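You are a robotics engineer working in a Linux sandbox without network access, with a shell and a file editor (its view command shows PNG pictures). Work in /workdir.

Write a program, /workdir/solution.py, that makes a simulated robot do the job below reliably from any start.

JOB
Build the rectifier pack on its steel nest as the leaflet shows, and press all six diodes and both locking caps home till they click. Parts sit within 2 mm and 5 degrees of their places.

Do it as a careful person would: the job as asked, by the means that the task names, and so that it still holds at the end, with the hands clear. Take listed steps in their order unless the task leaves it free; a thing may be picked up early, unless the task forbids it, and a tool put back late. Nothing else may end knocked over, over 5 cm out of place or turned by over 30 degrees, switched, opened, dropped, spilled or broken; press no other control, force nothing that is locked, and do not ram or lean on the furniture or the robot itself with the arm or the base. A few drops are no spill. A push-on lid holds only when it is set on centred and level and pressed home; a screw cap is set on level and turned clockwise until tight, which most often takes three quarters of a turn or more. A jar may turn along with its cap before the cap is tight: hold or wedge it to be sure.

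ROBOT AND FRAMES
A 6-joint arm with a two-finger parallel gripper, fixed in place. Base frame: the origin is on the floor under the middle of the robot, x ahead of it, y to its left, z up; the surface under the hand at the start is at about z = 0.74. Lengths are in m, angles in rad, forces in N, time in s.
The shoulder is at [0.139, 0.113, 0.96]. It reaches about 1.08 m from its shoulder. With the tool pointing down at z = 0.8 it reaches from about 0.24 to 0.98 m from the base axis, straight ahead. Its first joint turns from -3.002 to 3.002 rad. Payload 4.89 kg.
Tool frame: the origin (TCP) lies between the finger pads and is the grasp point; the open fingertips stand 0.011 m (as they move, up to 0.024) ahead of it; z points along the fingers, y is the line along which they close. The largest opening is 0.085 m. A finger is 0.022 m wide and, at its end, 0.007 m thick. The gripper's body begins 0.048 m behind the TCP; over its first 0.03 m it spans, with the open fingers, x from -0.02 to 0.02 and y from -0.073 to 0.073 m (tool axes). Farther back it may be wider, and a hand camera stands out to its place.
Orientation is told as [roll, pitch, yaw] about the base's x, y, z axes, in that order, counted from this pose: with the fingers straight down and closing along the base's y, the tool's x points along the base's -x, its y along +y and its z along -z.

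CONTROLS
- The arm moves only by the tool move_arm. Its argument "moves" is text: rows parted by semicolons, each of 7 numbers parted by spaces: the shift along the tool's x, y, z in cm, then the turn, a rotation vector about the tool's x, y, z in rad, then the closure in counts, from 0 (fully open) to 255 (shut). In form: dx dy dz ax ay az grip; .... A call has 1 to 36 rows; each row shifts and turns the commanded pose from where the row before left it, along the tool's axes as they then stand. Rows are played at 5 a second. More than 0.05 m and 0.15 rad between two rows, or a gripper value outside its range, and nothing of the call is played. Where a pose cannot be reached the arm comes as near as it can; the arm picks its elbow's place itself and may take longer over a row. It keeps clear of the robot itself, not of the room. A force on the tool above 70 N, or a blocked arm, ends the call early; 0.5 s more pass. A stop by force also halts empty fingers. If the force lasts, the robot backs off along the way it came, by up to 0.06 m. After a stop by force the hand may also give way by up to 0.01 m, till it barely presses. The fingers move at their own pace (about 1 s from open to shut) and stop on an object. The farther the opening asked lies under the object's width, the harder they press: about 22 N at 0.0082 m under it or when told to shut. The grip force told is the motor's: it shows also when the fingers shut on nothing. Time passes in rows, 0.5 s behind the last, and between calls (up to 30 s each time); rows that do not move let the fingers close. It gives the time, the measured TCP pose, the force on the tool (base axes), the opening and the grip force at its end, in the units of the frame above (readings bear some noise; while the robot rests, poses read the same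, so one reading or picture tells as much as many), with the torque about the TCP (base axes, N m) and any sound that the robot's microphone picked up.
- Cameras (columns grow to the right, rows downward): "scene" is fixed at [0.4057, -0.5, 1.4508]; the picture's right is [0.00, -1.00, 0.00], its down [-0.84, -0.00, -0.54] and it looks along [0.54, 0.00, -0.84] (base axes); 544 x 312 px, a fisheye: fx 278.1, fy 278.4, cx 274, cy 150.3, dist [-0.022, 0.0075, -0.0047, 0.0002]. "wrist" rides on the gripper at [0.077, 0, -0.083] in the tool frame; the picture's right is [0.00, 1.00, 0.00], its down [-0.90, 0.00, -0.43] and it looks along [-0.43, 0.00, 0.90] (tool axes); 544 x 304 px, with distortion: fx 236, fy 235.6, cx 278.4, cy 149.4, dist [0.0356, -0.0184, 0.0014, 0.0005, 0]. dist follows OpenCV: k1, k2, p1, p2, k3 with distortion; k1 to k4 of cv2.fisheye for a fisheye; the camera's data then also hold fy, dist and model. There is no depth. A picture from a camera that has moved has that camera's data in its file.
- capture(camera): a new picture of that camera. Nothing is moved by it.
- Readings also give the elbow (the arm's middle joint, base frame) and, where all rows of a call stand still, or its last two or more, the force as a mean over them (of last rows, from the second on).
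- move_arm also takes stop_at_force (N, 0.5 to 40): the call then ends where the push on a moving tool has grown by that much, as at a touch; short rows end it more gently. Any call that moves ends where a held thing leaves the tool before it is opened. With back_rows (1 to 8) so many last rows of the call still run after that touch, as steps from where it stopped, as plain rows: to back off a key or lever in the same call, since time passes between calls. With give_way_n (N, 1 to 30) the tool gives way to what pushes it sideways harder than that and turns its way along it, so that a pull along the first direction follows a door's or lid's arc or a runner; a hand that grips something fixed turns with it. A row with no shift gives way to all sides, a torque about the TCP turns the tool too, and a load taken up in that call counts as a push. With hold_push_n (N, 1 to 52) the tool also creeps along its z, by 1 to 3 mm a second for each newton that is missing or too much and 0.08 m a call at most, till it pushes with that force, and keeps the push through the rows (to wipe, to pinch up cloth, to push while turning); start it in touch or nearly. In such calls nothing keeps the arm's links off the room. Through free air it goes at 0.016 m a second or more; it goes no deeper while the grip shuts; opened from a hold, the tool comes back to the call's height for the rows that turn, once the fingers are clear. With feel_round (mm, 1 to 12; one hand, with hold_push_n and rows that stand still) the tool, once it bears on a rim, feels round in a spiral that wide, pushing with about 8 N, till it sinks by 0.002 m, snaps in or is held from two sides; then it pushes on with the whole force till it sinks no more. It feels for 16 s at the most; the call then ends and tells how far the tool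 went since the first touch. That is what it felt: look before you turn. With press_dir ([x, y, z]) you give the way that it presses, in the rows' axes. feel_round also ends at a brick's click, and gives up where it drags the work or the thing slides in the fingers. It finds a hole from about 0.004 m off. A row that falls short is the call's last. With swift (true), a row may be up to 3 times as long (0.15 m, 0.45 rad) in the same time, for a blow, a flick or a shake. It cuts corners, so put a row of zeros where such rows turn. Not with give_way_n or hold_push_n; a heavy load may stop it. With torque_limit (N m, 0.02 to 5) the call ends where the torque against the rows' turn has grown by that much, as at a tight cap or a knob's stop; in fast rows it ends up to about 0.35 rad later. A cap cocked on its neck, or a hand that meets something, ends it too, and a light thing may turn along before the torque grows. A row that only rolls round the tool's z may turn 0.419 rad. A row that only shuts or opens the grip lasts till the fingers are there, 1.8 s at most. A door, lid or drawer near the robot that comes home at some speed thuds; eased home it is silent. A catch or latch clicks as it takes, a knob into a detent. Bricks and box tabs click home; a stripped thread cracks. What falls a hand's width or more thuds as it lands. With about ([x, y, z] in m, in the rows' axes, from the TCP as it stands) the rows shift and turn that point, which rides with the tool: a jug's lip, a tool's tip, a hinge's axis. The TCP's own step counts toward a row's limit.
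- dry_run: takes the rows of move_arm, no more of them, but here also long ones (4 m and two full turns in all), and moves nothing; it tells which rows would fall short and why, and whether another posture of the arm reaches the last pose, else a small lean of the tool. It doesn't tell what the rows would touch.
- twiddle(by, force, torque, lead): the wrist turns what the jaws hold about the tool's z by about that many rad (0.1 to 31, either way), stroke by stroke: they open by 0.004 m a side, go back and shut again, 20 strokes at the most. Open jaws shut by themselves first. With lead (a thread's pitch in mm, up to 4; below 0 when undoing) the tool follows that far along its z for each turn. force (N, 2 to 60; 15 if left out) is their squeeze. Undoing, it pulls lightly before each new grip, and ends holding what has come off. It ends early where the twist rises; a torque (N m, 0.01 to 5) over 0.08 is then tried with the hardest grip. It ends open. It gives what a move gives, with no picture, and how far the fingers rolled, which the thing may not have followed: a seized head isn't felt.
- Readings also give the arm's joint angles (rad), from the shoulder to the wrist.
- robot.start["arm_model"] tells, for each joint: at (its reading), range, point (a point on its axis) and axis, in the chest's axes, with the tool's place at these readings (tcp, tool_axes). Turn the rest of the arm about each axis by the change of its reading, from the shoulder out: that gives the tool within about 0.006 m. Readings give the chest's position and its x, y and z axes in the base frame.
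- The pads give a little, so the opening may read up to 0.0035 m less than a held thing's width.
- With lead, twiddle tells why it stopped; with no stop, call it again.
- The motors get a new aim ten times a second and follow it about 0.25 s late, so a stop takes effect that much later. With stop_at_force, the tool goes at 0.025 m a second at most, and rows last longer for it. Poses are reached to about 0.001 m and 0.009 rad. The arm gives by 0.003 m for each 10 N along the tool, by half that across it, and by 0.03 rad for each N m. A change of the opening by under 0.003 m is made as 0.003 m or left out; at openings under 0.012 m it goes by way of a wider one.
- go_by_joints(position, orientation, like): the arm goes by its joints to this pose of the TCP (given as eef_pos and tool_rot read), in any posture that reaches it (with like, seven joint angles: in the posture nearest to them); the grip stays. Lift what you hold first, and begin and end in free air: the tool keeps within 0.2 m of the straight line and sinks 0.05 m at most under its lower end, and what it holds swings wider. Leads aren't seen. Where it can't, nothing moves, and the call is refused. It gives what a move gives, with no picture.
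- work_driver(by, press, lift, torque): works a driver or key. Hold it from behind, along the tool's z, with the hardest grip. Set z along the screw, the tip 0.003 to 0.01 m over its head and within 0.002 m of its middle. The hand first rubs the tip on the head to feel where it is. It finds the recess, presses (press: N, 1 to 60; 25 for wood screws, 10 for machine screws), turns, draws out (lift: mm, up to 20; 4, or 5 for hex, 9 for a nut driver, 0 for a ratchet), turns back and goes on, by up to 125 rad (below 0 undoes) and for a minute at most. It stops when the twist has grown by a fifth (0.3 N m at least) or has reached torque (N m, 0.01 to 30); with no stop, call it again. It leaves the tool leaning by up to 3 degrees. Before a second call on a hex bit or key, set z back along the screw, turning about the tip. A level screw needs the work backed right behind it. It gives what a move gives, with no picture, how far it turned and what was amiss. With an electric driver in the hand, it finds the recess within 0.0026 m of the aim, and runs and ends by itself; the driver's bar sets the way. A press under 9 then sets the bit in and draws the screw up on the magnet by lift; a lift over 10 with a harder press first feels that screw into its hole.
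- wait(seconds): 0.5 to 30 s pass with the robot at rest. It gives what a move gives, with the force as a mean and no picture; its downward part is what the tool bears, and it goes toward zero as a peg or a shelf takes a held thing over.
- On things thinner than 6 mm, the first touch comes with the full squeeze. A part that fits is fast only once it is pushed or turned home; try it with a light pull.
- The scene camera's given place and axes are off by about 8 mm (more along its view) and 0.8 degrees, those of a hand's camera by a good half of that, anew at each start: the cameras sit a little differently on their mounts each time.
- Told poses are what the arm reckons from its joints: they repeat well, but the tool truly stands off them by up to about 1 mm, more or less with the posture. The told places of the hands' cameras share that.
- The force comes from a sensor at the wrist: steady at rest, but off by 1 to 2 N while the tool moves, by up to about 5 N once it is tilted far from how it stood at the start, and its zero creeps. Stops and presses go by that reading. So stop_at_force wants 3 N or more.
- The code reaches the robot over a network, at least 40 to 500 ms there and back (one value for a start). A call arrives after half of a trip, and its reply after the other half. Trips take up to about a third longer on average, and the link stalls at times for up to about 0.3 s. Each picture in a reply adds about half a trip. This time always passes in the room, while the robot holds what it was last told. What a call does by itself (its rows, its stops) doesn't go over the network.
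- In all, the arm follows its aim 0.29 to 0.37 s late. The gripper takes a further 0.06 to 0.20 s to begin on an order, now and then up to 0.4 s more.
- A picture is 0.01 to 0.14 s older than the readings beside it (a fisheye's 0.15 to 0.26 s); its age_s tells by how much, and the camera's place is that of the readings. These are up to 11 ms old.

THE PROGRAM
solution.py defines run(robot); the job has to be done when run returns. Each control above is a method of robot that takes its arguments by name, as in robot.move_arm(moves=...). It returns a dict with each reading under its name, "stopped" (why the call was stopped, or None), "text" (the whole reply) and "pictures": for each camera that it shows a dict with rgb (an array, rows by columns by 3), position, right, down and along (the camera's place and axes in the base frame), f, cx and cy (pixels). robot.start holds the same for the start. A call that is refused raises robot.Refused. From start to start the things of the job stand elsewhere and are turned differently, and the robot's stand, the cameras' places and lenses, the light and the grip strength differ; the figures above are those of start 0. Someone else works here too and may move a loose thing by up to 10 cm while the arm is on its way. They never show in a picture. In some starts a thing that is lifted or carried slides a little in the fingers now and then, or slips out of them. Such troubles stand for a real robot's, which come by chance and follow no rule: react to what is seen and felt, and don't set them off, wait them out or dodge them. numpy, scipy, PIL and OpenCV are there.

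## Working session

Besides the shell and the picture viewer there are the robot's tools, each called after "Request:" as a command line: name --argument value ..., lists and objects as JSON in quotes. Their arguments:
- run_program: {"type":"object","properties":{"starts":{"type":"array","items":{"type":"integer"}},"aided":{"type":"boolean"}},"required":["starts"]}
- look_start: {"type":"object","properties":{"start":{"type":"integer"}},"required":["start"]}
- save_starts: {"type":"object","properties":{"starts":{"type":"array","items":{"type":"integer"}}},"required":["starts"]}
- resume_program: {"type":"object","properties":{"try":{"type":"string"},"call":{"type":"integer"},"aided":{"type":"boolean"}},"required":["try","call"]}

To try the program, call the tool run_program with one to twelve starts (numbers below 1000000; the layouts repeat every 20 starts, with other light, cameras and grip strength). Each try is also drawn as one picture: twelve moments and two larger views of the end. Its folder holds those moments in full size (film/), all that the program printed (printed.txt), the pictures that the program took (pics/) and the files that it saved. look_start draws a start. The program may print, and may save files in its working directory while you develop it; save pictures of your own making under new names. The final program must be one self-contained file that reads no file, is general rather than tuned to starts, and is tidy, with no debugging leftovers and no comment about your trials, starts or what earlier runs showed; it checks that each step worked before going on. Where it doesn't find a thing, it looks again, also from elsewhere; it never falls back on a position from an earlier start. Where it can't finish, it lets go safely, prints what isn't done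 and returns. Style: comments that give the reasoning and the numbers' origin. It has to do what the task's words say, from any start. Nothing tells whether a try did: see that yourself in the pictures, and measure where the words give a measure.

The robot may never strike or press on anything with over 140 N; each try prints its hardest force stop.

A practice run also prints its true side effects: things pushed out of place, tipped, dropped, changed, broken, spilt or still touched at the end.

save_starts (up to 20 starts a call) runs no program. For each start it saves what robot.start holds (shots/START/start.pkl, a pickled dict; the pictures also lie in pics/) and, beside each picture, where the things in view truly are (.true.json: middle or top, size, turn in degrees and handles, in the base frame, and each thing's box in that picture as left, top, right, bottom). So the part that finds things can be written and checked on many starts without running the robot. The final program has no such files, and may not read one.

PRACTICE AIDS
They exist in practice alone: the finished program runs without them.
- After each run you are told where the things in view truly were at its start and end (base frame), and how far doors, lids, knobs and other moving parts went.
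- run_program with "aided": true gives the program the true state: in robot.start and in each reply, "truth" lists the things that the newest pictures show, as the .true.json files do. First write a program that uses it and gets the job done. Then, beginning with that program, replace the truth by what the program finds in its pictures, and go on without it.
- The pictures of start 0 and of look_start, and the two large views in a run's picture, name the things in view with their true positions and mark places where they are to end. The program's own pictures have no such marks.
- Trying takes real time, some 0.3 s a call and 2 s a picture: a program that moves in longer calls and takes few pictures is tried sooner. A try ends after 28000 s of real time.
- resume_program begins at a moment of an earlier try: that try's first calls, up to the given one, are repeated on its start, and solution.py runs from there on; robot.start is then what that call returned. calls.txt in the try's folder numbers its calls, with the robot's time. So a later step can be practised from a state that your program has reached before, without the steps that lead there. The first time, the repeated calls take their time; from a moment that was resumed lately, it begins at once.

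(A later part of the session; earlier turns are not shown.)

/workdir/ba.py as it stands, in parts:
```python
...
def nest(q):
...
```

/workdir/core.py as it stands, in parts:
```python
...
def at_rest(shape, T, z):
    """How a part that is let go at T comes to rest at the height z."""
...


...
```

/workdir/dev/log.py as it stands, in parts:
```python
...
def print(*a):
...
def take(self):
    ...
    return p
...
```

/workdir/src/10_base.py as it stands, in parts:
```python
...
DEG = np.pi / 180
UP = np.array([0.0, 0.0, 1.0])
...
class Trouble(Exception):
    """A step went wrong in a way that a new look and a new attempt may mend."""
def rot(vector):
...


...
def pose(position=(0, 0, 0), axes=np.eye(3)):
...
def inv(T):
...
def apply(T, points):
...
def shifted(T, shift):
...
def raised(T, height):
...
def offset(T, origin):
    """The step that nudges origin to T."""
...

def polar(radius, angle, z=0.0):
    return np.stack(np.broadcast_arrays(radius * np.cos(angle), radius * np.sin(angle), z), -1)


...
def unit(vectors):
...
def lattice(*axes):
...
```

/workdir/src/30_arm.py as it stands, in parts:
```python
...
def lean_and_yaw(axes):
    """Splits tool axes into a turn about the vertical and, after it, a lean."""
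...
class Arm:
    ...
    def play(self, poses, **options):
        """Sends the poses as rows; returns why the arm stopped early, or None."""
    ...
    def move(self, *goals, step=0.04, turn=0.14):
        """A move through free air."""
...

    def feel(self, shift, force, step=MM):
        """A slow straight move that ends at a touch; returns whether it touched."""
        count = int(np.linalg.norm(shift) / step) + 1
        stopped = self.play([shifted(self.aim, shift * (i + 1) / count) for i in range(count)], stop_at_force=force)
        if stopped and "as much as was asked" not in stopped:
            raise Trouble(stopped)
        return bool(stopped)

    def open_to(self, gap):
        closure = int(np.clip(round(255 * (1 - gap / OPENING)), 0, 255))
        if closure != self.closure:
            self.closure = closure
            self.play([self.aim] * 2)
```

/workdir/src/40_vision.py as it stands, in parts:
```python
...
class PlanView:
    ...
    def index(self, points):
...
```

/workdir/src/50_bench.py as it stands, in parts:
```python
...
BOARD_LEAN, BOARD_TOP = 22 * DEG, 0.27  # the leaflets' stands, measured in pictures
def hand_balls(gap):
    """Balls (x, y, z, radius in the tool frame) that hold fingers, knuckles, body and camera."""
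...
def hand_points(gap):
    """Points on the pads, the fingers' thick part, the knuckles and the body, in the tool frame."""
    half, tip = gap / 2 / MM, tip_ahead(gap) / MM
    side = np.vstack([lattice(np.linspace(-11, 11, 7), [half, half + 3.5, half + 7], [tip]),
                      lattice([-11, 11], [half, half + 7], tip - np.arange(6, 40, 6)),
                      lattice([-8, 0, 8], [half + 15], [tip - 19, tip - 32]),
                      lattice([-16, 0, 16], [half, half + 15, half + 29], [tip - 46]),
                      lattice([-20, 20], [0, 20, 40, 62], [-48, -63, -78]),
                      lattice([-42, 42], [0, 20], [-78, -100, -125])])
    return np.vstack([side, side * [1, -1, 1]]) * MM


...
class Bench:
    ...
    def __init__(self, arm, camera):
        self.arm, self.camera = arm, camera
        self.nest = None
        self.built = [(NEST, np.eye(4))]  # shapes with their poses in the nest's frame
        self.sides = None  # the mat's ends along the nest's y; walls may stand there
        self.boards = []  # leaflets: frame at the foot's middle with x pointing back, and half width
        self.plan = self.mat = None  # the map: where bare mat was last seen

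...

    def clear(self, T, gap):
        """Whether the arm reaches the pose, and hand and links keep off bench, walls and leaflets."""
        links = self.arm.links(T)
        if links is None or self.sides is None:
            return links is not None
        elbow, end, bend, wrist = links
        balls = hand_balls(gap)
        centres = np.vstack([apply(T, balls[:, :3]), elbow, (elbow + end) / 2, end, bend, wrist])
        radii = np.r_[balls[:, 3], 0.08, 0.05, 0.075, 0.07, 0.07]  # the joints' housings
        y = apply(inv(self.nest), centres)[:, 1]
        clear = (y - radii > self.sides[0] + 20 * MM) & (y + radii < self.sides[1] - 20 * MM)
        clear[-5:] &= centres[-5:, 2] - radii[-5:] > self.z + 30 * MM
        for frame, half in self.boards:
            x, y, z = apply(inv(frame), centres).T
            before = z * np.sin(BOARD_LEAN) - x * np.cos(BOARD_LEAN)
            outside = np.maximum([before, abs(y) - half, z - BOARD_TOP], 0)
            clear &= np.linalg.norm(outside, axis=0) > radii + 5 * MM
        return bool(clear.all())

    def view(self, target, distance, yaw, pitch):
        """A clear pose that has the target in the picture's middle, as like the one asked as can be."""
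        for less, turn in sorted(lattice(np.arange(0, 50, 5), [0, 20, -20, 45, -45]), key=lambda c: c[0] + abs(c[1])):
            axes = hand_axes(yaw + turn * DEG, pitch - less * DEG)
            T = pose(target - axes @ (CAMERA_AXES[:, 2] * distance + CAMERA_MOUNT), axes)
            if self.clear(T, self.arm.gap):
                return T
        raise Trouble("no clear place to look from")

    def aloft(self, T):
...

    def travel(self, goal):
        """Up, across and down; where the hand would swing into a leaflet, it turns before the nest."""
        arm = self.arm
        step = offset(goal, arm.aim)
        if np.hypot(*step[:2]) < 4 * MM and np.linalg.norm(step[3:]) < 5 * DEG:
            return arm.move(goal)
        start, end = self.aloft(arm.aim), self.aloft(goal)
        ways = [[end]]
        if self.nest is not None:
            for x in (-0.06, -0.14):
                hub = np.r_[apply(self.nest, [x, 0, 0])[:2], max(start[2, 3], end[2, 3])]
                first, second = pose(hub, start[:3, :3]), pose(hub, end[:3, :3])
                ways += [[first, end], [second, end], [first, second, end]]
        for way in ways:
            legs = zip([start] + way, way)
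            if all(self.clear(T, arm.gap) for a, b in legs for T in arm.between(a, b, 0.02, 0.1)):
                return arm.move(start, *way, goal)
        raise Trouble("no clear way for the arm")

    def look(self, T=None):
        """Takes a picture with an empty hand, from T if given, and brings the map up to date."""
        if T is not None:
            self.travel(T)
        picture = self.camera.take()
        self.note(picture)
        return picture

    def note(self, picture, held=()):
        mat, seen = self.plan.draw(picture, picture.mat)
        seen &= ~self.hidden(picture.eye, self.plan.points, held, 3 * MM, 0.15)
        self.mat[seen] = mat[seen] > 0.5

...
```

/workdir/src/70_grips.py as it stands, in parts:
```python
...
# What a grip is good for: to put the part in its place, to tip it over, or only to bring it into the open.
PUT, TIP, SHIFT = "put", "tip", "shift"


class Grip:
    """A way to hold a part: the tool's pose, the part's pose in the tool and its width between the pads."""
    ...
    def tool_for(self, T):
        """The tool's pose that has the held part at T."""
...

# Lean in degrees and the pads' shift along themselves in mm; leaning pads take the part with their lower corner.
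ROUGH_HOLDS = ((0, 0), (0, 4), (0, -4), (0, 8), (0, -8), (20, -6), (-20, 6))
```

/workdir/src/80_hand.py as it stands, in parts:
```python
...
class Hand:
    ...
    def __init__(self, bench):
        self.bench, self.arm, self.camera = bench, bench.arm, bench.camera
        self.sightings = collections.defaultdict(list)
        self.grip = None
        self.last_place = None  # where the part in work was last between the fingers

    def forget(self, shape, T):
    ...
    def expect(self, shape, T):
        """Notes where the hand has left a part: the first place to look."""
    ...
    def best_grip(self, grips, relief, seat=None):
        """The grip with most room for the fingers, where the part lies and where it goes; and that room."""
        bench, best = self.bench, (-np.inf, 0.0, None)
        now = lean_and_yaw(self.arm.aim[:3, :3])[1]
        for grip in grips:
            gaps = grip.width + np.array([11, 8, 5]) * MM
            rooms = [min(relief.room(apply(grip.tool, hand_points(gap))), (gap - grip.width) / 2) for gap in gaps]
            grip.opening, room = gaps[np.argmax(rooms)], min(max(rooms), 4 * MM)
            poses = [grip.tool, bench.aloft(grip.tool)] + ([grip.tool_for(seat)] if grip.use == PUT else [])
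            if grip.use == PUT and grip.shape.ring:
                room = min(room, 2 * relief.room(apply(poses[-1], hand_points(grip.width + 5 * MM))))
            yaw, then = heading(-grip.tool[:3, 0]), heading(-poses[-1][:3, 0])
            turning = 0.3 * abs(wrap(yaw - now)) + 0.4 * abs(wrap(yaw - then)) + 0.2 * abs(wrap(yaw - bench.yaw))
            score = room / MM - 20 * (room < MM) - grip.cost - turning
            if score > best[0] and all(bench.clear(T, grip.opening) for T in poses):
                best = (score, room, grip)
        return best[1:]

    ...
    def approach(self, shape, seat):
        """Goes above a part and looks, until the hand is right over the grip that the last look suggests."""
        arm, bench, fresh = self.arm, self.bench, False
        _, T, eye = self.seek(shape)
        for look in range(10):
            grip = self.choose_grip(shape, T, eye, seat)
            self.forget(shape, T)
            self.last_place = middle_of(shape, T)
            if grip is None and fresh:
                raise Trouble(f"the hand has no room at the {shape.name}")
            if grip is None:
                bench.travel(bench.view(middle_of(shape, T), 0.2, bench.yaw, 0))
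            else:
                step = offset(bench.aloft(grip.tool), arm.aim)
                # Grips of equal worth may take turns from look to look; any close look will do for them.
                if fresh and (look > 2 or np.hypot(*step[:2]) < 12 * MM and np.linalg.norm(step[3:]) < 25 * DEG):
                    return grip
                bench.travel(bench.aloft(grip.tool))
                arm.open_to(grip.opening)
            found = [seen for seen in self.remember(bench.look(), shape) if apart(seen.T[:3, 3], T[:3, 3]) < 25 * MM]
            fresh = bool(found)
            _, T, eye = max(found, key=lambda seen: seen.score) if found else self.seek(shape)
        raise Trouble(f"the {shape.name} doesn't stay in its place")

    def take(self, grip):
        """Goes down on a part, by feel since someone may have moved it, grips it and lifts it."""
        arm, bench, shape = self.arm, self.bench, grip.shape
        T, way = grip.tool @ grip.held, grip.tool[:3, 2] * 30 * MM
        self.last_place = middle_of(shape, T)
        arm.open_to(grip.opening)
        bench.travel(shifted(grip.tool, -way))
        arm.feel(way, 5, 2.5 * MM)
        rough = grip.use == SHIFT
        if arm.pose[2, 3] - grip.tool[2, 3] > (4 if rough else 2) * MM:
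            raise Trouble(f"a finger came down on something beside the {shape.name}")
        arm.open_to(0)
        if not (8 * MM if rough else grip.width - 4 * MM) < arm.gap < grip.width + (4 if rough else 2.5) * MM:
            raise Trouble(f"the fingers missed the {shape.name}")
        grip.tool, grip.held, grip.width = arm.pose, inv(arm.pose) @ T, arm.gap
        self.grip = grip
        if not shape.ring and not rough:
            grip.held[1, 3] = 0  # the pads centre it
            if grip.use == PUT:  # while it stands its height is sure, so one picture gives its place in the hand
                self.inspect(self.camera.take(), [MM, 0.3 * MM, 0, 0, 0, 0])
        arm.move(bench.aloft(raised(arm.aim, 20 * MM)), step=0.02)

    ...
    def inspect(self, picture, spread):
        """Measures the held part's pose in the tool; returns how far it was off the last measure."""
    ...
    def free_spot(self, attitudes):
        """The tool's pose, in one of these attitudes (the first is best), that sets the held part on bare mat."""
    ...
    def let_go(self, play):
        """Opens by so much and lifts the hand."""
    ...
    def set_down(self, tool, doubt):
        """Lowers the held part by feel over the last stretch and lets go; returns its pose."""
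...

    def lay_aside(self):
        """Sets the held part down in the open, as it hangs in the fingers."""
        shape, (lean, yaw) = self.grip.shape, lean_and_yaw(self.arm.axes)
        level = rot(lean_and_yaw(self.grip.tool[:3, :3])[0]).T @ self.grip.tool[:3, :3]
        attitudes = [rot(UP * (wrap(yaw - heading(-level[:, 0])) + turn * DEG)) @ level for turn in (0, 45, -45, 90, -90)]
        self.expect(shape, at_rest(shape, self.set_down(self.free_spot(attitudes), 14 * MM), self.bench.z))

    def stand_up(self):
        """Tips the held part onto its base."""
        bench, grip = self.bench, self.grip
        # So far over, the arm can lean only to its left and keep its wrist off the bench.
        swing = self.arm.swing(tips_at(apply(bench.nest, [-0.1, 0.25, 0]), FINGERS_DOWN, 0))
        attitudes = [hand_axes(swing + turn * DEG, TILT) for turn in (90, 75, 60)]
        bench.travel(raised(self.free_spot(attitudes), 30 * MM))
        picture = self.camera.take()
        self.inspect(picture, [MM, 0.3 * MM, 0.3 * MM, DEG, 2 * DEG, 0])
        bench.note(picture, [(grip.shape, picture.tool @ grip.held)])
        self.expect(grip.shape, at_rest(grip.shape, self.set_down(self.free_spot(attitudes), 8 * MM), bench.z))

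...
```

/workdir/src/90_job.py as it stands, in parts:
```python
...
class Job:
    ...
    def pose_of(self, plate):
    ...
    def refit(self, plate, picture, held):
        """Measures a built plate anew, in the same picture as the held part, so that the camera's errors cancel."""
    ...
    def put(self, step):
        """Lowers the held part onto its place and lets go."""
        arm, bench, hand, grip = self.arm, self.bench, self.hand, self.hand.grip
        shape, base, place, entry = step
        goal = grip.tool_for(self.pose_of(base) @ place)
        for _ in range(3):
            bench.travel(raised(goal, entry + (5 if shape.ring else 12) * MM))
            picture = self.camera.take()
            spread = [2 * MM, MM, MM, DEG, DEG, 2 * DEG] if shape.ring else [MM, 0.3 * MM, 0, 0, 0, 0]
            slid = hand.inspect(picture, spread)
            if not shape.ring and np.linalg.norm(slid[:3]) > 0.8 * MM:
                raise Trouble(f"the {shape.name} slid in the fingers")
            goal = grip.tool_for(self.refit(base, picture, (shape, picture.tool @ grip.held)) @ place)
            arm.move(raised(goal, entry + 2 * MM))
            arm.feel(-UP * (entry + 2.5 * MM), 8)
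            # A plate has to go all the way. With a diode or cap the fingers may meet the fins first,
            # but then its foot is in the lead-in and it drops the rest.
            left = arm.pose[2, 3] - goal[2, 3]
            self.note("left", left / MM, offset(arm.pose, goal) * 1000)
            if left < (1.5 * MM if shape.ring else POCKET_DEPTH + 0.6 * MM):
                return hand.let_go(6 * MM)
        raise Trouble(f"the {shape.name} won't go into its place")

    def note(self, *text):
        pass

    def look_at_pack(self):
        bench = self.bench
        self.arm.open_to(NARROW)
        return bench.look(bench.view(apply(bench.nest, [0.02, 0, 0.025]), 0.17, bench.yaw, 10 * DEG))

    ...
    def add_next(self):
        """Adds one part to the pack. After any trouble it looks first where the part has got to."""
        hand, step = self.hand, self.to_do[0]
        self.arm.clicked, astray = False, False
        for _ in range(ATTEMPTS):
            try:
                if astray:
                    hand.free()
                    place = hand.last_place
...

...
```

View /workdir/v/a.png

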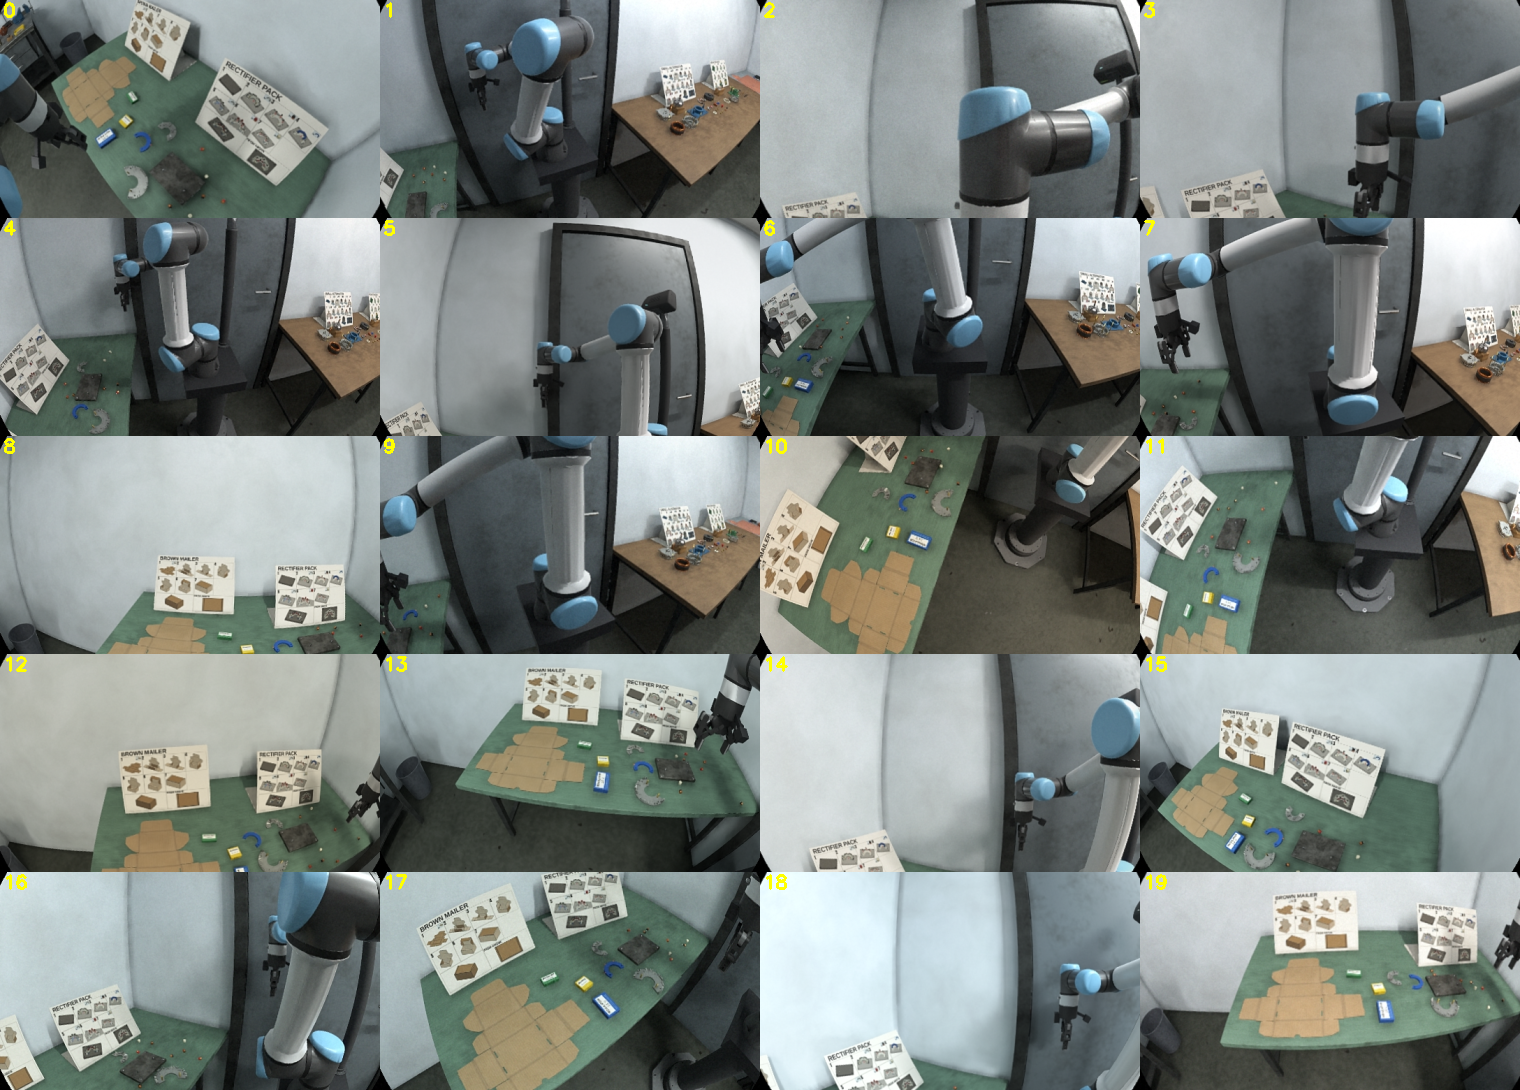

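```bash
cd /workdir; tail -14 runs/013_start2/log.txt | cut -c1-200; grep -c . runs/013_start2/log.txt; grep -B3 -A12 "shift" runs/013_start2/log.txt | grep -e free -e shift -e "feel" | cut -c1-150 | head -30
```

```text
   found black diode 0.73 [-139.2 -113.1    0. ] yaw -0.1 z [0. 0. 1.]
   take black diode put [-139.2 -113.1   32.6] yaw 179.9 z [ 0.  0. -1.] open 22.1 cost 0.00
[319] move take/travel  tips [-138.5 -113.    37.9] gap 22.1 F [ 0.  -0.2 -0.4]  
[320] move take/feel {'stop_at_force': 5} tips [-138.9 -113.1    8.4] gap 22.1 F [ 0.  -0.3 -0.1]  
[321] move take/open_to  tips [-138.9 -113.     8.2] gap 11.5 F [ 0.  -0.1  0.1]  
[322] pic 74 take
   held black diode moved [-0.02 -0.05  0.  ] [0. 0. 0.] agree 0.37 like 0.62
[323] move take  tips [-139.1 -112.9   62.3] gap 11.5 F [-0.4 -0.6 -0.4]  
[324] move put/travel  tips [52.  -0.6 44.6] gap 11.5 F [-1.4 -1.2  5.5]  
[325] pic 75 put
   held black diode moved [ 0.33 -0.18  0.  ] [-0.  0.  0.] agree 0.52 like 0.71
   refit large heat sink [-0.1  0.3 16. ] yaw -0.2 z [0. 0. 1.] agree 0.58
[326] move put  tips [52.6 -1.2 43.2] gap 11.5 F [-7.2  0.3 28.5]  
Trying again: the arm fell short of a pose
521
   free black diode 0.29 [-65.1   5.7   2.4] yaw 17.9 z [0.73 0.24 0.64]
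   free black diode 0.65 [53.   1.2 17.7] yaw -90.1 z [-0.   -0.17  0.98]
   take black diode shift [54.   4.  49.3] yaw -105.1 z [ 0.  0. -1.] open 20.9 cost 3.52
[99] move retrieve/take/feel {'stop_at_force': 5} tips [54.5  3.5 25. ] gap 21.3 F [0.1 0.  0. ]  
[103] move retrieve/lay_aside/set_down/feel {'stop_at_force': 3} tips [-139.2 -106.3    6.8] gap 11.2 F [ 0.  -0.6  0. ]  
   free black diode 0.30 [-65.4   5.    2.8] yaw 17.9 z [0.75 0.33 0.57]
   free black diode 0.64 [53.8 -0.9 17.7] yaw 91.5 z [-0.08  0.17  0.98]
   take black diode shift [53.5  0.2 49.2] yaw -90.1 z [ 0.  0. -1.] open 24.0 cost 2.94
[131] move retrieve/take/feel {'stop_at_force': 5} tips [53.6 -0.2 25.6] gap 24.1 F [ 0.4 -0.3 -0.1]  
[135] move retrieve/lay_aside/set_down/feel {'stop_at_force': 3} tips [-150.3  -19.4    8. ] gap 11.2 F [-0.2  0.2  0.1]  
   free black diode 0.30 [-65.8   5.1   2.8] yaw 17.5 z [0.79 0.35 0.5 ]
   free black diode 0.65 [53.6  1.2 17.7] yaw -91.6 z [-0.08 -0.17  0.98]
   take black diode shift [53.3  0.1 49.2] yaw -90.1 z [ 0.  0. -1.] open 24.0 cost 2.94
[163] move retrieve/take/feel {'stop_at_force': 5} tips [53.6  0.7 26.1] gap 24.4 F [ 0.  -0.3  0.6]  
[167] move retrieve/lay_aside/set_down/feel {'stop_at_force': 3} tips [-130.   -99.3    8. ] gap 11.2 F [-0.1 -0.4 -0.1]  
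   free black diode 0.29 [-65.4   5.    2.8] yaw 17.9 z [0.75 0.33 0.57]
   free black diode 0.67 [55.1 -0.2 17.7] yaw -151.6 z [-0.19 -0.01  0.98]
   take black diode shift [54.2 -0.3 49.2] yaw -90.1 z [ 0.  0. -1.] open 25.0 cost 3.15
[265] move retrieve/take/feel {'stop_at_force': 5} tips [54.4 -0.5 25.7] gap 25.2 F [-0.6 -0.2  0.2]  
[269] move retrieve/lay_aside/set_down/feel {'stop_at_force': 3} tips [-101.   -40.1    7.1] gap 11.5 F [-0.9 -0.8  0.5]  
```

```bash
cd /workdir; cat > ed.py <<'EOF'
def sub(path, a, b):
    path='/workdir/'+path
    s=open(path).read(); assert s.count(a)==1, (path,s.count(a),a); open(path,'w').write(s.replace(a,b))
def between(path, a, b, new):
    path='/workdir/'+path
    s=open(path).read(); i=s.index(a); j=s.index(b,i) if b else len(s); open(path,'w').write(s[:i]+new+s[j:])
EOF
python3 - <<'EOF'
from ed import *
B='src/50_bench.py'
sub(B,"""lattice([-8, 0, 8], [half + 15], [tip - 19, tip - 32]),""","""lattice([-9, 0, 9], [half + 15], [tip - 9, tip - 19, tip - 32]),""")
sub(B,"""                      lattice([-42, 42], [0, 20], [-78, -100, -125])])""","""                      lattice([-42, 42], [0, 20], [-78, -100, -125]),
                      lattice([62, 95], [0, 22], [-75, -100])])""")
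sub(B,"the knuckles and the body, in the tool frame","the knuckles, the body and the camera, in the tool frame")
between(B,"    def clear(self, T, gap):","    def view(",'''    def clearance(self, T, gap):
        """How far hand and links keep off bench, walls and leaflets, beyond a margin; -1 out of reach."""
        links = self.arm.links(T)
        if links is None or self.sides is None:
            return -1.0 if links is None else 1.0
        elbow, end, bend, wrist = links
        balls = hand_balls(gap)
        centres = np.vstack([apply(T, balls[:, :3]), elbow, (elbow + end) / 2, end, bend, wrist])
        radii = np.r_[balls[:, 3], 0.08, 0.05, 0.085, 0.07, 0.07]  # the joints' housings
        y = apply(inv(self.nest), centres)[:, 1]
        off_walls = np.minimum(y - self.sides[0], self.sides[1] - y) - radii - 20 * MM
        off_walls[-5:] -= self.door_frame
        gaps = [off_walls, centres[-5:, 2] - radii[-5:] - self.z - 30 * MM]
        for frame, half in self.boards:
            x, y, z = apply(inv(frame), centres).T
            before = z * np.sin(BOARD_LEAN) - x * np.cos(BOARD_LEAN)
            outside = np.maximum([before, abs(y) - half, z - BOARD_TOP], 0)
            gaps.append(np.linalg.norm(outside, axis=0) - radii - 5 * MM)
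        return np.concatenate(gaps).min()

    def clear(self, T, gap):
        return self.clearance(T, gap) > 0

''')
sub(B,"""        self.boards = []  # leaflets""","""        self.door_frame = 28 * MM  # how much farther the links keep off: a door frame stands proud of the wall
        self.boards = []  # leaflets""")
sub(B,"""        for less, turn in sorted(lattice(np.arange(0, 50, 5), [0, 20, -20, 45, -45]), key=lambda c: c[0] + abs(c[1])):""",
"""        changes = lattice(np.arange(0, 50, 5), [0, 20, -20, 45, -45, 90, -90, 135, -135])
        for less, turn in sorted(changes, key=lambda change: change[0] + abs(change[1])):""")
between(B,"    def travel(self, goal):","    def look(",'''    def above(self, T):
        """Drawn back along the fingers to the height for travel."""
        return shifted(T, T[:3, 2] * (self.aloft(T)[2, 3] - T[2, 3]) / T[2, 2])

    def way_to(self, goal):
        """Up, across and down; where the hand would swing into something, it turns before the nest."""
        arm = self.arm
        start, end = self.aloft(arm.aim), self.aloft(goal)
        ways = [[end]]
        for x in (-0.06, -0.14):
            hub = np.r_[apply(self.nest, [x, 0, 0])[:2], max(start[2, 3], end[2, 3])]
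            first, second = pose(hub, start[:3, :3]), pose(hub, end[:3, :3])
            ways += [[first, end], [second, end], [first, second, end]]
        least = min(0.0, self.clearance(start, arm.gap)) - 2 * MM  # where it is too near, it may still leave
        for way in ways:
            legs = zip([start] + way, way)
            if all(self.clearance(T, arm.gap) > least for a, b in legs for T in arm.between(a, b, 0.02, 0.1)):
                return [start, *way, goal]
        raise Trouble("there is no clear way for the arm")

    def travel(self, goal):
        step = offset(goal, self.arm.aim)
        straight = np.hypot(*step[:2]) < 4 * MM and np.linalg.norm(step[3:]) < 5 * DEG
        try:
            self.arm.move(*([goal] if straight else self.way_to(goal)))
        except Trouble as trouble:
            if "on something outside" in str(trouble):  # a link has met something: keep farther off from now on
                self.door_frame += 20 * MM
            raise

''')
A='src/30_arm.py'
between(A,"    def feel(","    def open_to(",'''    def feel(self, shift, force, step=MM, brisk=0.0):
        """A straight move that ends at a touch, slow after its first, brisk stretch; returns whether it touched."""
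        length = np.linalg.norm(shift)
        marks = np.r_[np.linspace(0, brisk, int(brisk / (3.5 * MM)) + 1, endpoint=False)[1:],
                      np.linspace(brisk, length, int((length - brisk) / step) + 2)[int(brisk == 0):]]
        stopped = self.play([shifted(self.aim, unit(shift) * mark) for mark in marks], stop_at_force=force)
        if stopped and "as much as was asked" not in stopped:
            raise Trouble(stopped)
        return bool(stopped)

''')
G='src/70_grips.py'
sub(G,'''

# Lean in degrees and the pads' shift along themselves in mm; leaning pads take the part with their lower corner.
ROUGH_HOLDS = ((0, 0), (0, 4), (0, -4), (0, 8), (0, -8), (20, -6), (-20, 6))
''','')
sub(G,'''PUT, TIP, SHIFT = "put", "tip", "shift"
''','''PUT, TIP, SHIFT = "put", "tip", "shift"
# Lean in degrees and the pads' shift along themselves in mm; leaning pads take the part with their lower corner.
ROUGH_HOLDS = ((0, 0), (0, 4), (0, -4), (0, 8), (0, -8), (10, -4), (-10, 4), (20, -6), (-20, 6), (35, -8), (-35, 8))
''')
H='src/80_hand.py'
sub(H,"poses = [grip.tool, bench.aloft(grip.tool)] +","poses = [grip.tool, bench.above(grip.tool)] +")
sub(H,"""            score = room / MM - 20 * (room < MM) - grip.cost - turning
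""","""            room *= not any(is_near(grip.tool, T, 3 * MM, 10 * DEG) for T in self.balked)
            score = room / MM - 20 * (room < MM) - grip.cost - turning
""")
sub(H,"""                step = offset(bench.aloft(grip.tool), arm.aim)
                # Grips of equal worth may take turns from look to look; any close look will do for them.
                if fresh and (look > 2 or np.hypot(*step[:2]) < 12 * MM and np.linalg.norm(step[3:]) < 25 * DEG):
                    return grip
                bench.travel(bench.aloft(grip.tool))
""","""                # Grips of equal worth may take turns from look to look; any close look will do for them.
                if fresh and (look > 2 or is_near(bench.above(grip.tool), arm.aim, 12 * MM, 25 * DEG)):
                    return grip
                bench.travel(bench.above(grip.tool))
""")
sub(H,"""        if arm.pose[2, 3] - grip.tool[2, 3] > (4 if rough else 2) * MM:
""","""        if arm.pose[2, 3] - grip.tool[2, 3] > (4 if rough else 2) * MM:
            self.balked.append(grip.tool)
""")
sub(H,"""        self.grip = None
        self.last_place""","""        self.grip = None
        self.balked = []  # poses that the fingers could not get down to
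        self.last_place""")
between(H,"    def lay_aside(","    def stand_up(",'''    def lay_aside(self):
        """Sets the held part down in the open: a plate level, another part as it was taken."""
        grip = self.grip
        axes = grip.held[:3, :3].T if grip.shape.ring else grip.tool[:3, :3]
        yaw = lean_and_yaw(self.arm.axes)[1] - lean_and_yaw(axes)[1]
        attitudes = [rot(UP * (yaw + turn * DEG)) @ axes for turn in (0, 45, -45, 90, -90)]
        self.expect(grip.shape, at_rest(grip.shape, self.set_down(self.free_spot(attitudes), 14 * MM), self.bench.z))

''')
sub('src/10_base.py','''def polar(''','''def is_near(T, other, distance, angle):
    step = offset(T, other)
    return np.linalg.norm(step[:3]) < distance and np.linalg.norm(step[3:]) < angle


def polar(''')
J='src/90_job.py'
between(J,"        goal = grip.tool_for(self.pose_of(base) @ place)\n","    def note(",'''        goal = grip.tool_for(self.pose_of(base) @ place)
        hover = entry + (10 if shape.ring else 20) * MM  # clear of anything that may already be there
        for _ in range(2):
            bench.travel(raised(goal, hover))
            picture = self.camera.take()
            spread = [2 * MM, MM, MM, DEG, DEG, 2 * DEG] if shape.ring else [MM, 0.3 * MM, 0, 0, 0, 0]
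            slid = hand.inspect(picture, spread)
            if not shape.ring and np.linalg.norm(slid[:3]) > 1.0 * MM:
                raise Trouble(f"the {shape.name} slid in the fingers")
            goal = grip.tool_for(self.refit(base, picture, (shape, picture.tool @ grip.held)) @ place)
            arm.move(raised(goal, hover - 3 * MM))
            arm.feel(-UP * (hover - 2.5 * MM), 8, brisk=hover - entry - 6 * MM)
            # A plate has to go all the way. With a diode or cap the fingers may meet the fins first,
            # but then its foot is at the pocket's mouth or over the post, and it drops the rest.
            left = arm.pose[2, 3] - goal[2, 3]
            self.note("left", left / MM, offset(arm.pose, goal) * 1000)
            if left < (1.5 if shape.ring else 4.6) * MM:
                return hand.let_go(6 * MM)
        raise Trouble(f"the {shape.name} won't go into its place")

''')
sub(J,"[0.02, 0, 0.025]), 0.17, bench.yaw, 10 * DEG","[0.045, 0, 0.025]), 0.17, bench.yaw, 5 * DEG")
sub(J,"        self.arm.clicked, astray = False, False\n","        self.arm.clicked, hand.balked, astray = False, [], False\n")
EOF
./build.sh dev/log.py; python3 -c "
import numpy as np
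MM=1e-3
for brisk,length,step in ((0,0.014,MM),(0.014,0.021,MM),(0.004,0.03,MM)):
    print(np.round(1000*np.r_[np.linspace(0, brisk, int(brisk / (3.5 * MM)) + 1, endpoint=False)[1:], np.linspace(brisk, length, int((length - brisk) / step) + 2)[int(brisk == 0):]],1))"
```

```text
[ 0.9  1.9  2.8  3.7  4.7  5.6  6.5  7.5  8.4  9.3 10.3 11.2 12.1 13.1
 14. ]
[ 2.8  5.6  8.4 11.2 14.  14.9 15.8 16.6 17.5 18.4 19.3 20.1 21. ]
[ 2.   4.   5.   5.9  6.9  7.9  8.8  9.8 10.7 11.7 12.7 13.6 14.6 15.6
 16.5 17.5 18.4 19.4 20.4 21.3 22.3 23.3 24.2 25.2 26.1 27.1 28.1 29.
 30. ]
```

Request:
run_program --starts '[2,3,4,5,6,7]'

```text
start 2: the program ran to its end; ended at 596 s after 288 calls; force stops 0; side effects: rect black is still touched; picture: runs/014_start2/film.png
truly, at the start (base frame, m): large heat sink middle [0.689, 0.168, 0.754], turned 11.0 degrees; lead frame middle [0.633, 0.016, 0.744], turned 135.0 degrees; small heat sink middle [0.876, 0.181, 0.747], turned -178.0 degrees; black diode middle [0.71, -0.21, 0.746], turned -55.0 degrees; black diode middle [0.902, 0.068, 0.746], turned -175.0 degrees; black diode middle [0.582, -0.088, 0.746], turned -171.0 degrees; red diode middle [0.696, -0.285, 0.746], turned 148.0 degrees; red diode middle [0.721, -0.156, 0.746], turned -50.0 degrees; red diode middle [0.665, -0.166, 0.746], turned -29.0 degrees; locking cap middle [0.915, -0.056, 0.746], turned 6.0 degrees; regulator carton middle [0.637, 0.305, 0.75], turned -4.0 degrees; brown mailer right front ear middle [0.593, 0.5, 0.741], turned to -0.0 degrees (shut 90.0, open 0.0); brown mailer right inner wall middle [0.683, 0.412, 0.741], turned to 0.0 degrees (shut 90.0, open 0.0); brown mailer right wall top middle [0.683, 0.449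, 0.741], turned to 0.0 degrees (shut 90.0, open 0.0)
truly, at the end (base frame, m): large heat sink middle [0.604, -0.101, 0.754], turned -100.0 degrees; lead frame middle [0.601, -0.099, 0.75], turned -99.0 degrees; small heat sink middle [0.876, 0.181, 0.747], turned -178.0 degrees; black diode middle [0.607, -0.145, 0.752], turned 65.0 degrees; black diode middle [0.621, -0.061, 0.752], turned 16.0 degrees; black diode middle [0.636, -0.107, 0.752], turned -27.0 degrees; red diode middle [0.721, -0.156, 0.746], turned -50.0 degrees; red diode middle [0.665, -0.166, 0.746], turned -29.0 degrees; locking cap middle [0.915, -0.056, 0.746], turned 6.0 degrees
truly, parts that move: brown mailer right front ear turns from 90 (shut) to 0 (open) degrees: -0 at the start, -0 to -0 on the way, -0 at the end; brown mailer right inner wall turns from 90 (shut) to 0 (open) degrees: 0 at the start, 0 to 0 on the way, 0 at the end; brown mailer right wall top turns from 90 (shut) to 0 (open) degrees: 0 at the start, 0 to 0 on the way, 0 at the end; brown mailer right back ear turns from 90 (shut) to 0 (open) degrees: 0 at the start, 0 to 0 on the way, 0 at the end; brown mailer right outer wall turns from 90 (shut) to 0 (open) degrees: -0 at the start, -0 to -0 on the way, -0 at the end; brown mailer right lid wing turns from 90 (shut) to 0 (open) degrees: 0 at the start, 0 to 0 on the way, 0 at the end
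Traceback (most recent call last):
  File "solution.py", line 1823, in run
    try: _run(Spy(robot))
         ~~~~^^^^^^^^^^^^
  File "solution.py", line 1748, in run
    Job(robot).build()
    ~~~~~~~~~~~~~~~~^^
  File "solution.py", line 1743, in build
    self.add_next()
    ~~~~~~~~~~~~~^^
  File "solution.py", line 1736, in add_next
    raise Trouble(f"the {step.shape.name} could not be fitted")
<run_path>.Trouble: the lead frame could not be fitted

real s 455 cpu 60 pics 64 left 7 ["the lead frame won't go into its place", 'a finger came down on something beside the lead frame', 'a finger came down on something beside the lead frame', 'a finger came down on something beside the lead frame', 'a finger came down on something beside the lead frame', 'a finger came down on something beside the lead frame', 'a finger came down on something beside the lead frame', 'a finger came down on something beside the lead frame', 'a finger came down on something beside the lead frame', 'a finger came down on something beside the lead frame', 'a finger came down on something beside the lead frame', 'a finger came down on something beside the lead frame']

start 3: the program ran to its end; ended at 787 s after 372 calls; force stops 0; side effects: none; picture: runs/014_start3/film.png
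truly, at the start (base frame, m): large heat sink middle [0.663, 0.079, 0.754], turned 87.0 degrees; lead frame middle [0.661, 0.286, 0.744], turned -172.0 degrees; small heat sink middle [0.835, 0.211, 0.747], turned 133.0 degrees; black diode middle [0.905, 0.051, 0.746], turned 51.0 degrees; black diode middle [0.683, -0.131, 0.746], turned -39.0 degrees; black diode middle [0.89, -0.242, 0.746], turned 82.0 degrees; red diode middle [0.717, -0.058, 0.746], turned -126.0 degrees; red diode middle [0.733, -0.244, 0.746], turned -158.0 degrees; red diode middle [0.82, -0.066, 0.746], turned 164.0 degrees; locking cap middle [0.732, -0.196, 0.746], turned -59.0 degrees; locking cap middle [0.894, 0.095, 0.746], turned 43.0 degrees
truly, at the end (base frame, m): large heat sink middle [0.797, 0.08, 0.77], turned -90.0 degrees; lead frame middle [0.794, 0.081, 0.766], turned -90.0 degrees; small heat sink middle [0.791, 0.079, 0.777], turned -90.0 degrees; black diode middle [0.807, 0.122, 0.768], turned 111.0 degrees; black diode middle [0.829, 0.08, 0.768], turned -13.0 degrees; black diode middle [0.807, 0.037, 0.768], turned 126.0 degrees; red diode middle [0.794, 0.056, 0.782], turned 111.0 degrees; red diode middle [0.806, 0.079, 0.782], turned 74.0 degrees; red diode middle [0.794, 0.103, 0.782], turned 68.0 degrees; locking cap middle [0.772, 0.116, 0.782], turned -50.0 degrees; locking cap middle [0.772, 0.044, 0.782], turned 36.0 degrees; rectifier leaflet middle [1.078, 0.133, 0.873], turned -90.0 degrees; bearing carton middle [0.802, 0.405, 0.748], turned -85.0 degrees; brush carton middle [0.897, 0.49, 0.748], turned -98.0 degrees
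truly, parts that move: brown mailer right inner wall turns from 90 (shut) to 0 (open) degrees: 0 at the start, 0 to 0 on the way, 0 at the end; brown mailer right wall top turns from 90 (shut) to 0 (open) degrees: 0 at the start, 0 to 0 on the way, 0 at the end; brown mailer right outer wall turns from 90 (shut) to 0 (open) degrees: -0 at the start, -0 to -0 on the way, -0 at the end; brown mailer right back ear turns from 90 (shut) to 0 (open) degrees: 0 at the start, 0 to 0 on the way, 0 at the end; brown mailer right lid wing turns from 90 (shut) to 0 (open) degrees: 0 at the start, 0 to 0 on the way, 0 at the end
real s 667 cpu 53 pics 67 left 0 ['the fingers missed the black diode']

start 4: the program ran to its end; ended at 658 s after 342 calls; force stops 0; side effects: none; picture: runs/014_start4/film.png
truly, at the start (base frame, m): large heat sink middle [0.549, 0.23, 0.754], turned 92.0 degrees; lead frame middle [0.674, 0.173, 0.744], turned -130.0 degrees; small heat sink middle [0.735, -0.124, 0.747], turned -89.0 degrees; black diode middle [0.724, 0.081, 0.746], turned -91.0 degrees; black diode middle [0.556, 0.039, 0.746], turned -117.0 degrees; black diode middle [0.489, 0.021, 0.746], turned 92.0 degrees; red diode middle [0.758, 0.097, 0.746], turned -97.0 degrees; locking cap middle [0.596, -0.173, 0.746], turned -97.0 degrees; locking cap middle [0.575, -0.247, 0.746], turned -37.0 degrees
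truly, at the end (base frame, m): large heat sink middle [0.647, 0.03, 0.77], turned -90.0 degrees; lead frame middle [0.644, 0.032, 0.766], turned -90.0 degrees; small heat sink middle [0.641, 0.031, 0.777], turned -90.0 degrees; black diode middle [0.679, 0.03, 0.768], turned -4.0 degrees; black diode middle [0.657, -0.012, 0.768], turned 88.0 degrees; black diode middle [0.657, 0.073, 0.768], turned 73.0 degrees; red diode middle [0.644, 0.054, 0.782], turned 70.0 degrees; red diode middle [0.656, 0.031, 0.782], turned 108.0 degrees; red diode middle [0.644, 0.007, 0.782], turned 107.0 degrees; locking cap middle [0.622, -0.006, 0.784], turned -88.0 degrees; locking cap middle [0.622, 0.066, 0.782], turned -30.0 degrees; rectifier leaflet middle [0.977, 0.0, 0.873], turned -100.0 degrees; bearing carton middle [0.652, 0.355, 0.748], turned -85.0 degrees; regulator carton middle [0.537, 0.355, 0.75], turned -4.0 degrees; brush carton middle [0.747, 0.44, 0.748], turned -98.0 degrees
truly, parts that move: brown mailer right inner wall turns from 90 (shut) to 0 (open) degrees: 0 at the start, 0 to 0 on the way, 0 at the end; brown mailer right wall top turns from 90 (shut) to 0 (open) degrees: 0 at the start, 0 to 0 on the way, 0 at the end; brown mailer right back ear turns from 90 (shut) to 0 (open) degrees: 0 at the start, 0 to 0 on the way, 0 at the end; brown mailer right outer wall turns from 90 (shut) to 0 (open) degrees: -0 at the start, -0 to -0 on the way, -0 at the end; brown mailer right lid wing turns from 90 (shut) to 0 (open) degrees: 0 at the start, 0 to 0 on the way, 0 at the end; brown mailer right front ear turns from 90 (shut) to 0 (open) degrees: -0 at the start, -0 to -0 on the way, -0 at the end; brown mailer front wall turns from 90 (shut) to 0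 (open) degrees: 0 at the start, 0 to 0 on the way, 0 at the end
real s 576 cpu 47 pics 64 left 0 []

start 5: the program ran to its end; ended at 665 s after 331 calls; force stops 0; side effects: none; picture: runs/014_start5/film.png
truly, at the start (base frame, m): large heat sink middle [0.568, 0.074, 0.754], turned -93.0 degrees; lead frame middle [0.671, 0.214, 0.744], turned 30.0 degrees; small heat sink middle [0.753, -0.118, 0.747], turned 179.0 degrees; black diode middle [0.674, -0.215, 0.746], turned 15.0 degrees; black diode middle [0.801, 0.161, 0.746], turned 45.0 degrees; black diode middle [0.773, -0.222, 0.746], turned -5.0 degrees; red diode middle [0.851, -0.021, 0.746], turned -159.0 degrees; red diode middle [0.6, -0.094, 0.746], turned 41.0 degrees; red diode middle [0.558, -0.187, 0.746], turned -60.0 degrees; locking cap middle [0.711, -0.216, 0.746], turned -155.0 degrees; locking cap middle [0.651, -0.084, 0.746], turned 178.0 degrees
truly, at the end (base frame, m): large heat sink middle [0.697, 0.03, 0.77], turned -90.0 degrees; lead frame middle [0.693, 0.032, 0.766], turned -89.0 degrees; small heat sink middle [0.691, 0.031, 0.777], turned -89.0 degrees; black diode middle [0.729, 0.03, 0.768], turned 11.0 degrees; black diode middle [0.707, 0.073, 0.768], turned 75.0 degrees; black diode middle [0.707, -0.012, 0.768], turned 113.0 degrees; red diode middle [0.694, 0.007, 0.782], turned 111.0 degrees; red diode middle [0.693, 0.054, 0.782], turned 72.0 degrees; red diode middle [0.706, 0.031, 0.782], turned 108.0 degrees; locking cap middle [0.672, 0.066, 0.782], turned -148.0 degrees; locking cap middle [0.672, -0.006, 0.782], turned -131.0 degrees; rectifier leaflet middle [1.026, -0.013, 0.873], turned -75.0 degrees
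truly, parts that move: brown mailer right inner wall turns from 90 (shut) to 0 (open) degrees: 0 at the start, 0 to 0 on the way, 0 at the end; brown mailer right wall top turns from 90 (shut) to 0 (open) degrees: 0 at the start, 0 to 0 on the way, 0 at the end; brown mailer right back ear turns from 90 (shut) to 0 (open) degrees: 0 at the start, 0 to 0 on the way, 0 at the end; brown mailer right outer wall turns from 90 (shut) to 0 (open) degrees: -0 at the start, -0 to -0 on the way, -0 at the end; brown mailer right lid wing turns from 90 (shut) to 0 (open) degrees: 0 at the start, 0 to 0 on the way, 0 at the end; brown mailer right front ear turns from 90 (shut) to 0 (open) degrees: -0 at the start, -0 to -0 on the way, -0 at the end
real s 575 cpu 46 pics 63 left 0 []

start 6: the program ran to its end; ended at 676 s after 334 calls; force stops 0; side effects: none; picture: runs/014_start6/film.png
truly, at the start (base frame, m): large heat sink middle [0.605, 0.131, 0.754], turned -90.0 degrees; lead frame middle [0.746, 0.075, 0.744], turned 179.0 degrees; small heat sink middle [0.889, 0.205, 0.747], turned 166.0 degrees; black diode middle [0.678, -0.01, 0.746], turned -102.0 degrees; locking cap middle [0.834, 0.004, 0.746], turned 7.0 degrees; brown mailer right front ear middle [0.593, 0.45, 0.741], turned to -0.0 degrees (shut 90.0, open 0.0); regulator carton middle [0.637, 0.255, 0.75], turned -4.0 degrees; brown mailer right wall top middle [0.683, 0.399, 0.741], turned to 0.0 degrees (shut 90.0, open 0.0); brown mailer right inner wall middle [0.683, 0.362, 0.741], turned to 0.0 degrees (shut 90.0, open 0.0); brown mailer right outer wall middle [0.683, 0.437, 0.741], turned to -0.0 degrees (shut 90.0, open 0.0); brown mailer front wall middle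 [0.592, 0.56, 0.741], turned to 0.0 degrees (shut 90.0, open 0.0); brown mailer middle [0.683, 0.56, 0.741], turned -90.0 degrees; bearing carton middle [0.752, 0.255, 0.748], turned -85.0 degrees; brown mailer right back ear middle [0.773, 0.45, 0.741], turned to 0.0 degrees (shut 90.0, open 0.0); brown mailer left front ear middle [0.593, 0.67, 0.741], turned to -0.0 degrees (shut 90.0, open 0.0); brown mailer back wall middle [0.774, 0.56, 0.741], turned to -0.0 degrees (shut 90.0, open 0.0)
truly, at the end (base frame, m): large heat sink middle [0.747, -0.07, 0.77], turned -90.0 degrees; lead frame middle [0.744, -0.068, 0.766], turned -90.0 degrees; small heat sink middle [0.741, -0.07, 0.777], turned -90.0 degrees; black diode middle [0.757, -0.028, 0.768], turned 61.0 degrees; black diode middle [0.779, -0.07, 0.768], turned 13.0 degrees; black diode middle [0.757, -0.113, 0.768], turned 96.0 degrees; red diode middle [0.745, -0.046, 0.782], turned 66.0 degrees; red diode middle [0.757, -0.07, 0.782], turned -15.0 degrees; red diode middle [0.744, -0.094, 0.782], turned 76.0 degrees; locking cap middle [0.722, -0.106, 0.782], turned -104.0 degrees; locking cap middle [0.722, -0.035, 0.782], turned 17.0 degrees; rectifier leaflet middle [1.026, -0.116, 0.873], turned -98.0 degrees; bearing carton middle [0.752, 0.255, 0.748], turned -85.0 degrees; regulator carton middle [0.637, 0.255, 0.75], turned -4.0 degrees; brush carton middle [0.847, 0.34, 0.748], turned -98.0 degrees
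truly, parts that move: brown mailer right front ear turns from 90 (shut) to 0 (open) degrees: -0 at the start, -0 to -0 on the way, -0 at the end; brown mailer right wall top turns from 90 (shut) to 0 (open) degrees: 0 at the start, 0 to 0 on the way, 0 at the end; brown mailer right inner wall turns from 90 (shut) to 0 (open) degrees: 0 at the start, 0 to 0 on the way, 0 at the end; brown mailer right outer wall turns from 90 (shut) to 0 (open) degrees: -0 at the start, -0 to -0 on the way, -0 at the end; brown mailer front wall turns from 90 (shut) to 0 (open) degrees: 0 at the start, 0 to 0 on the way, 0 at the end; brown mailer right back ear turns from 90 (shut) to 0 (open) degrees: 0 at the start, 0 to 0 on the way, 0 at the end; brown mailer left front ear turns from 90 (shut) to 0 (open) degrees: -0 at the start, -0 to -0 on the way, -0 at the end; brown mailer back wall turns from 90 (shut) to 0 (open) degrees: -0 at the start, -0 to -0 on the way, -0 at the end
real s 562 cpu 45 pics 61 left 0 []

start 7: the program ran to its end; ended at 782 s after 385 calls; force stops 0; side effects: none; picture: runs/014_start7/film.png
truly, at the start (base frame, m): large heat sink middle [0.654, 0.229, 0.754], turned 2.0 degrees; lead frame middle [0.809, 0.246, 0.744], turned -68.0 degrees; small heat sink middle [0.68, 0.021, 0.747], turned 31.0 degrees; black diode middle [0.727, -0.268, 0.746], turned 175.0 degrees; black diode middle [0.872, -0.068, 0.746], turned -62.0 degrees; black diode middle [0.825, -0.023, 0.746], turned 179.0 degrees; red diode middle [0.908, -0.012, 0.746], turned -93.0 degrees; red diode middle [0.682, -0.05, 0.746], turned -10.0 degrees; locking cap middle [0.68, 0.102, 0.746], turned -21.0 degrees; locking cap middle [0.826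, -0.137, 0.746], turned -42.0 degrees
truly, at the end (base frame, m): large heat sink middle [0.797, 0.08, 0.77], turned -90.0 degrees; lead frame middle [0.794, 0.082, 0.766], turned -90.0 degrees; small heat sink middle [0.791, 0.081, 0.777], turned -90.0 degrees; black diode middle [0.829, 0.08, 0.768], turned 44.0 degrees; black diode middle [0.807, 0.123, 0.768], turned -129.0 degrees; black diode middle [0.807, 0.038, 0.768], turned 116.0 degrees; red diode middle [0.794, 0.057, 0.782], turned 91.0 degrees; red diode middle [0.794, 0.104, 0.782], turned 90.0 degrees; red diode middle [0.806, 0.081, 0.782], turned 105.0 degrees; locking cap middle [0.772, 0.116, 0.782], turned -28.0 degrees; locking cap middle [0.772, 0.045, 0.782], turned -34.0 degrees; rectifier leaflet middle [1.081, 0.129, 0.873], turned -80.0 degrees
truly, parts that move: brown mailer right inner wall turns from 90 (shut) to 0 (open) degrees: 0 at the start, 0 to 0 on the way, 0 at the end; brown mailer right wall top turns from 90 (shut) to 0 (open) degrees: 0 at the start, 0 to 0 on the way, 0 at the end; brown mailer right outer wall turns from 90 (shut) to 0 (open) degrees: -0 at the start, -0 to -0 on the way, -0 at the end
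real s 643 cpu 52 pics 70 left 0 ['row 12: the held thing left the tool', 'row 19: the held thing left the tool', "the red diode doesn't stand in its place"]
```

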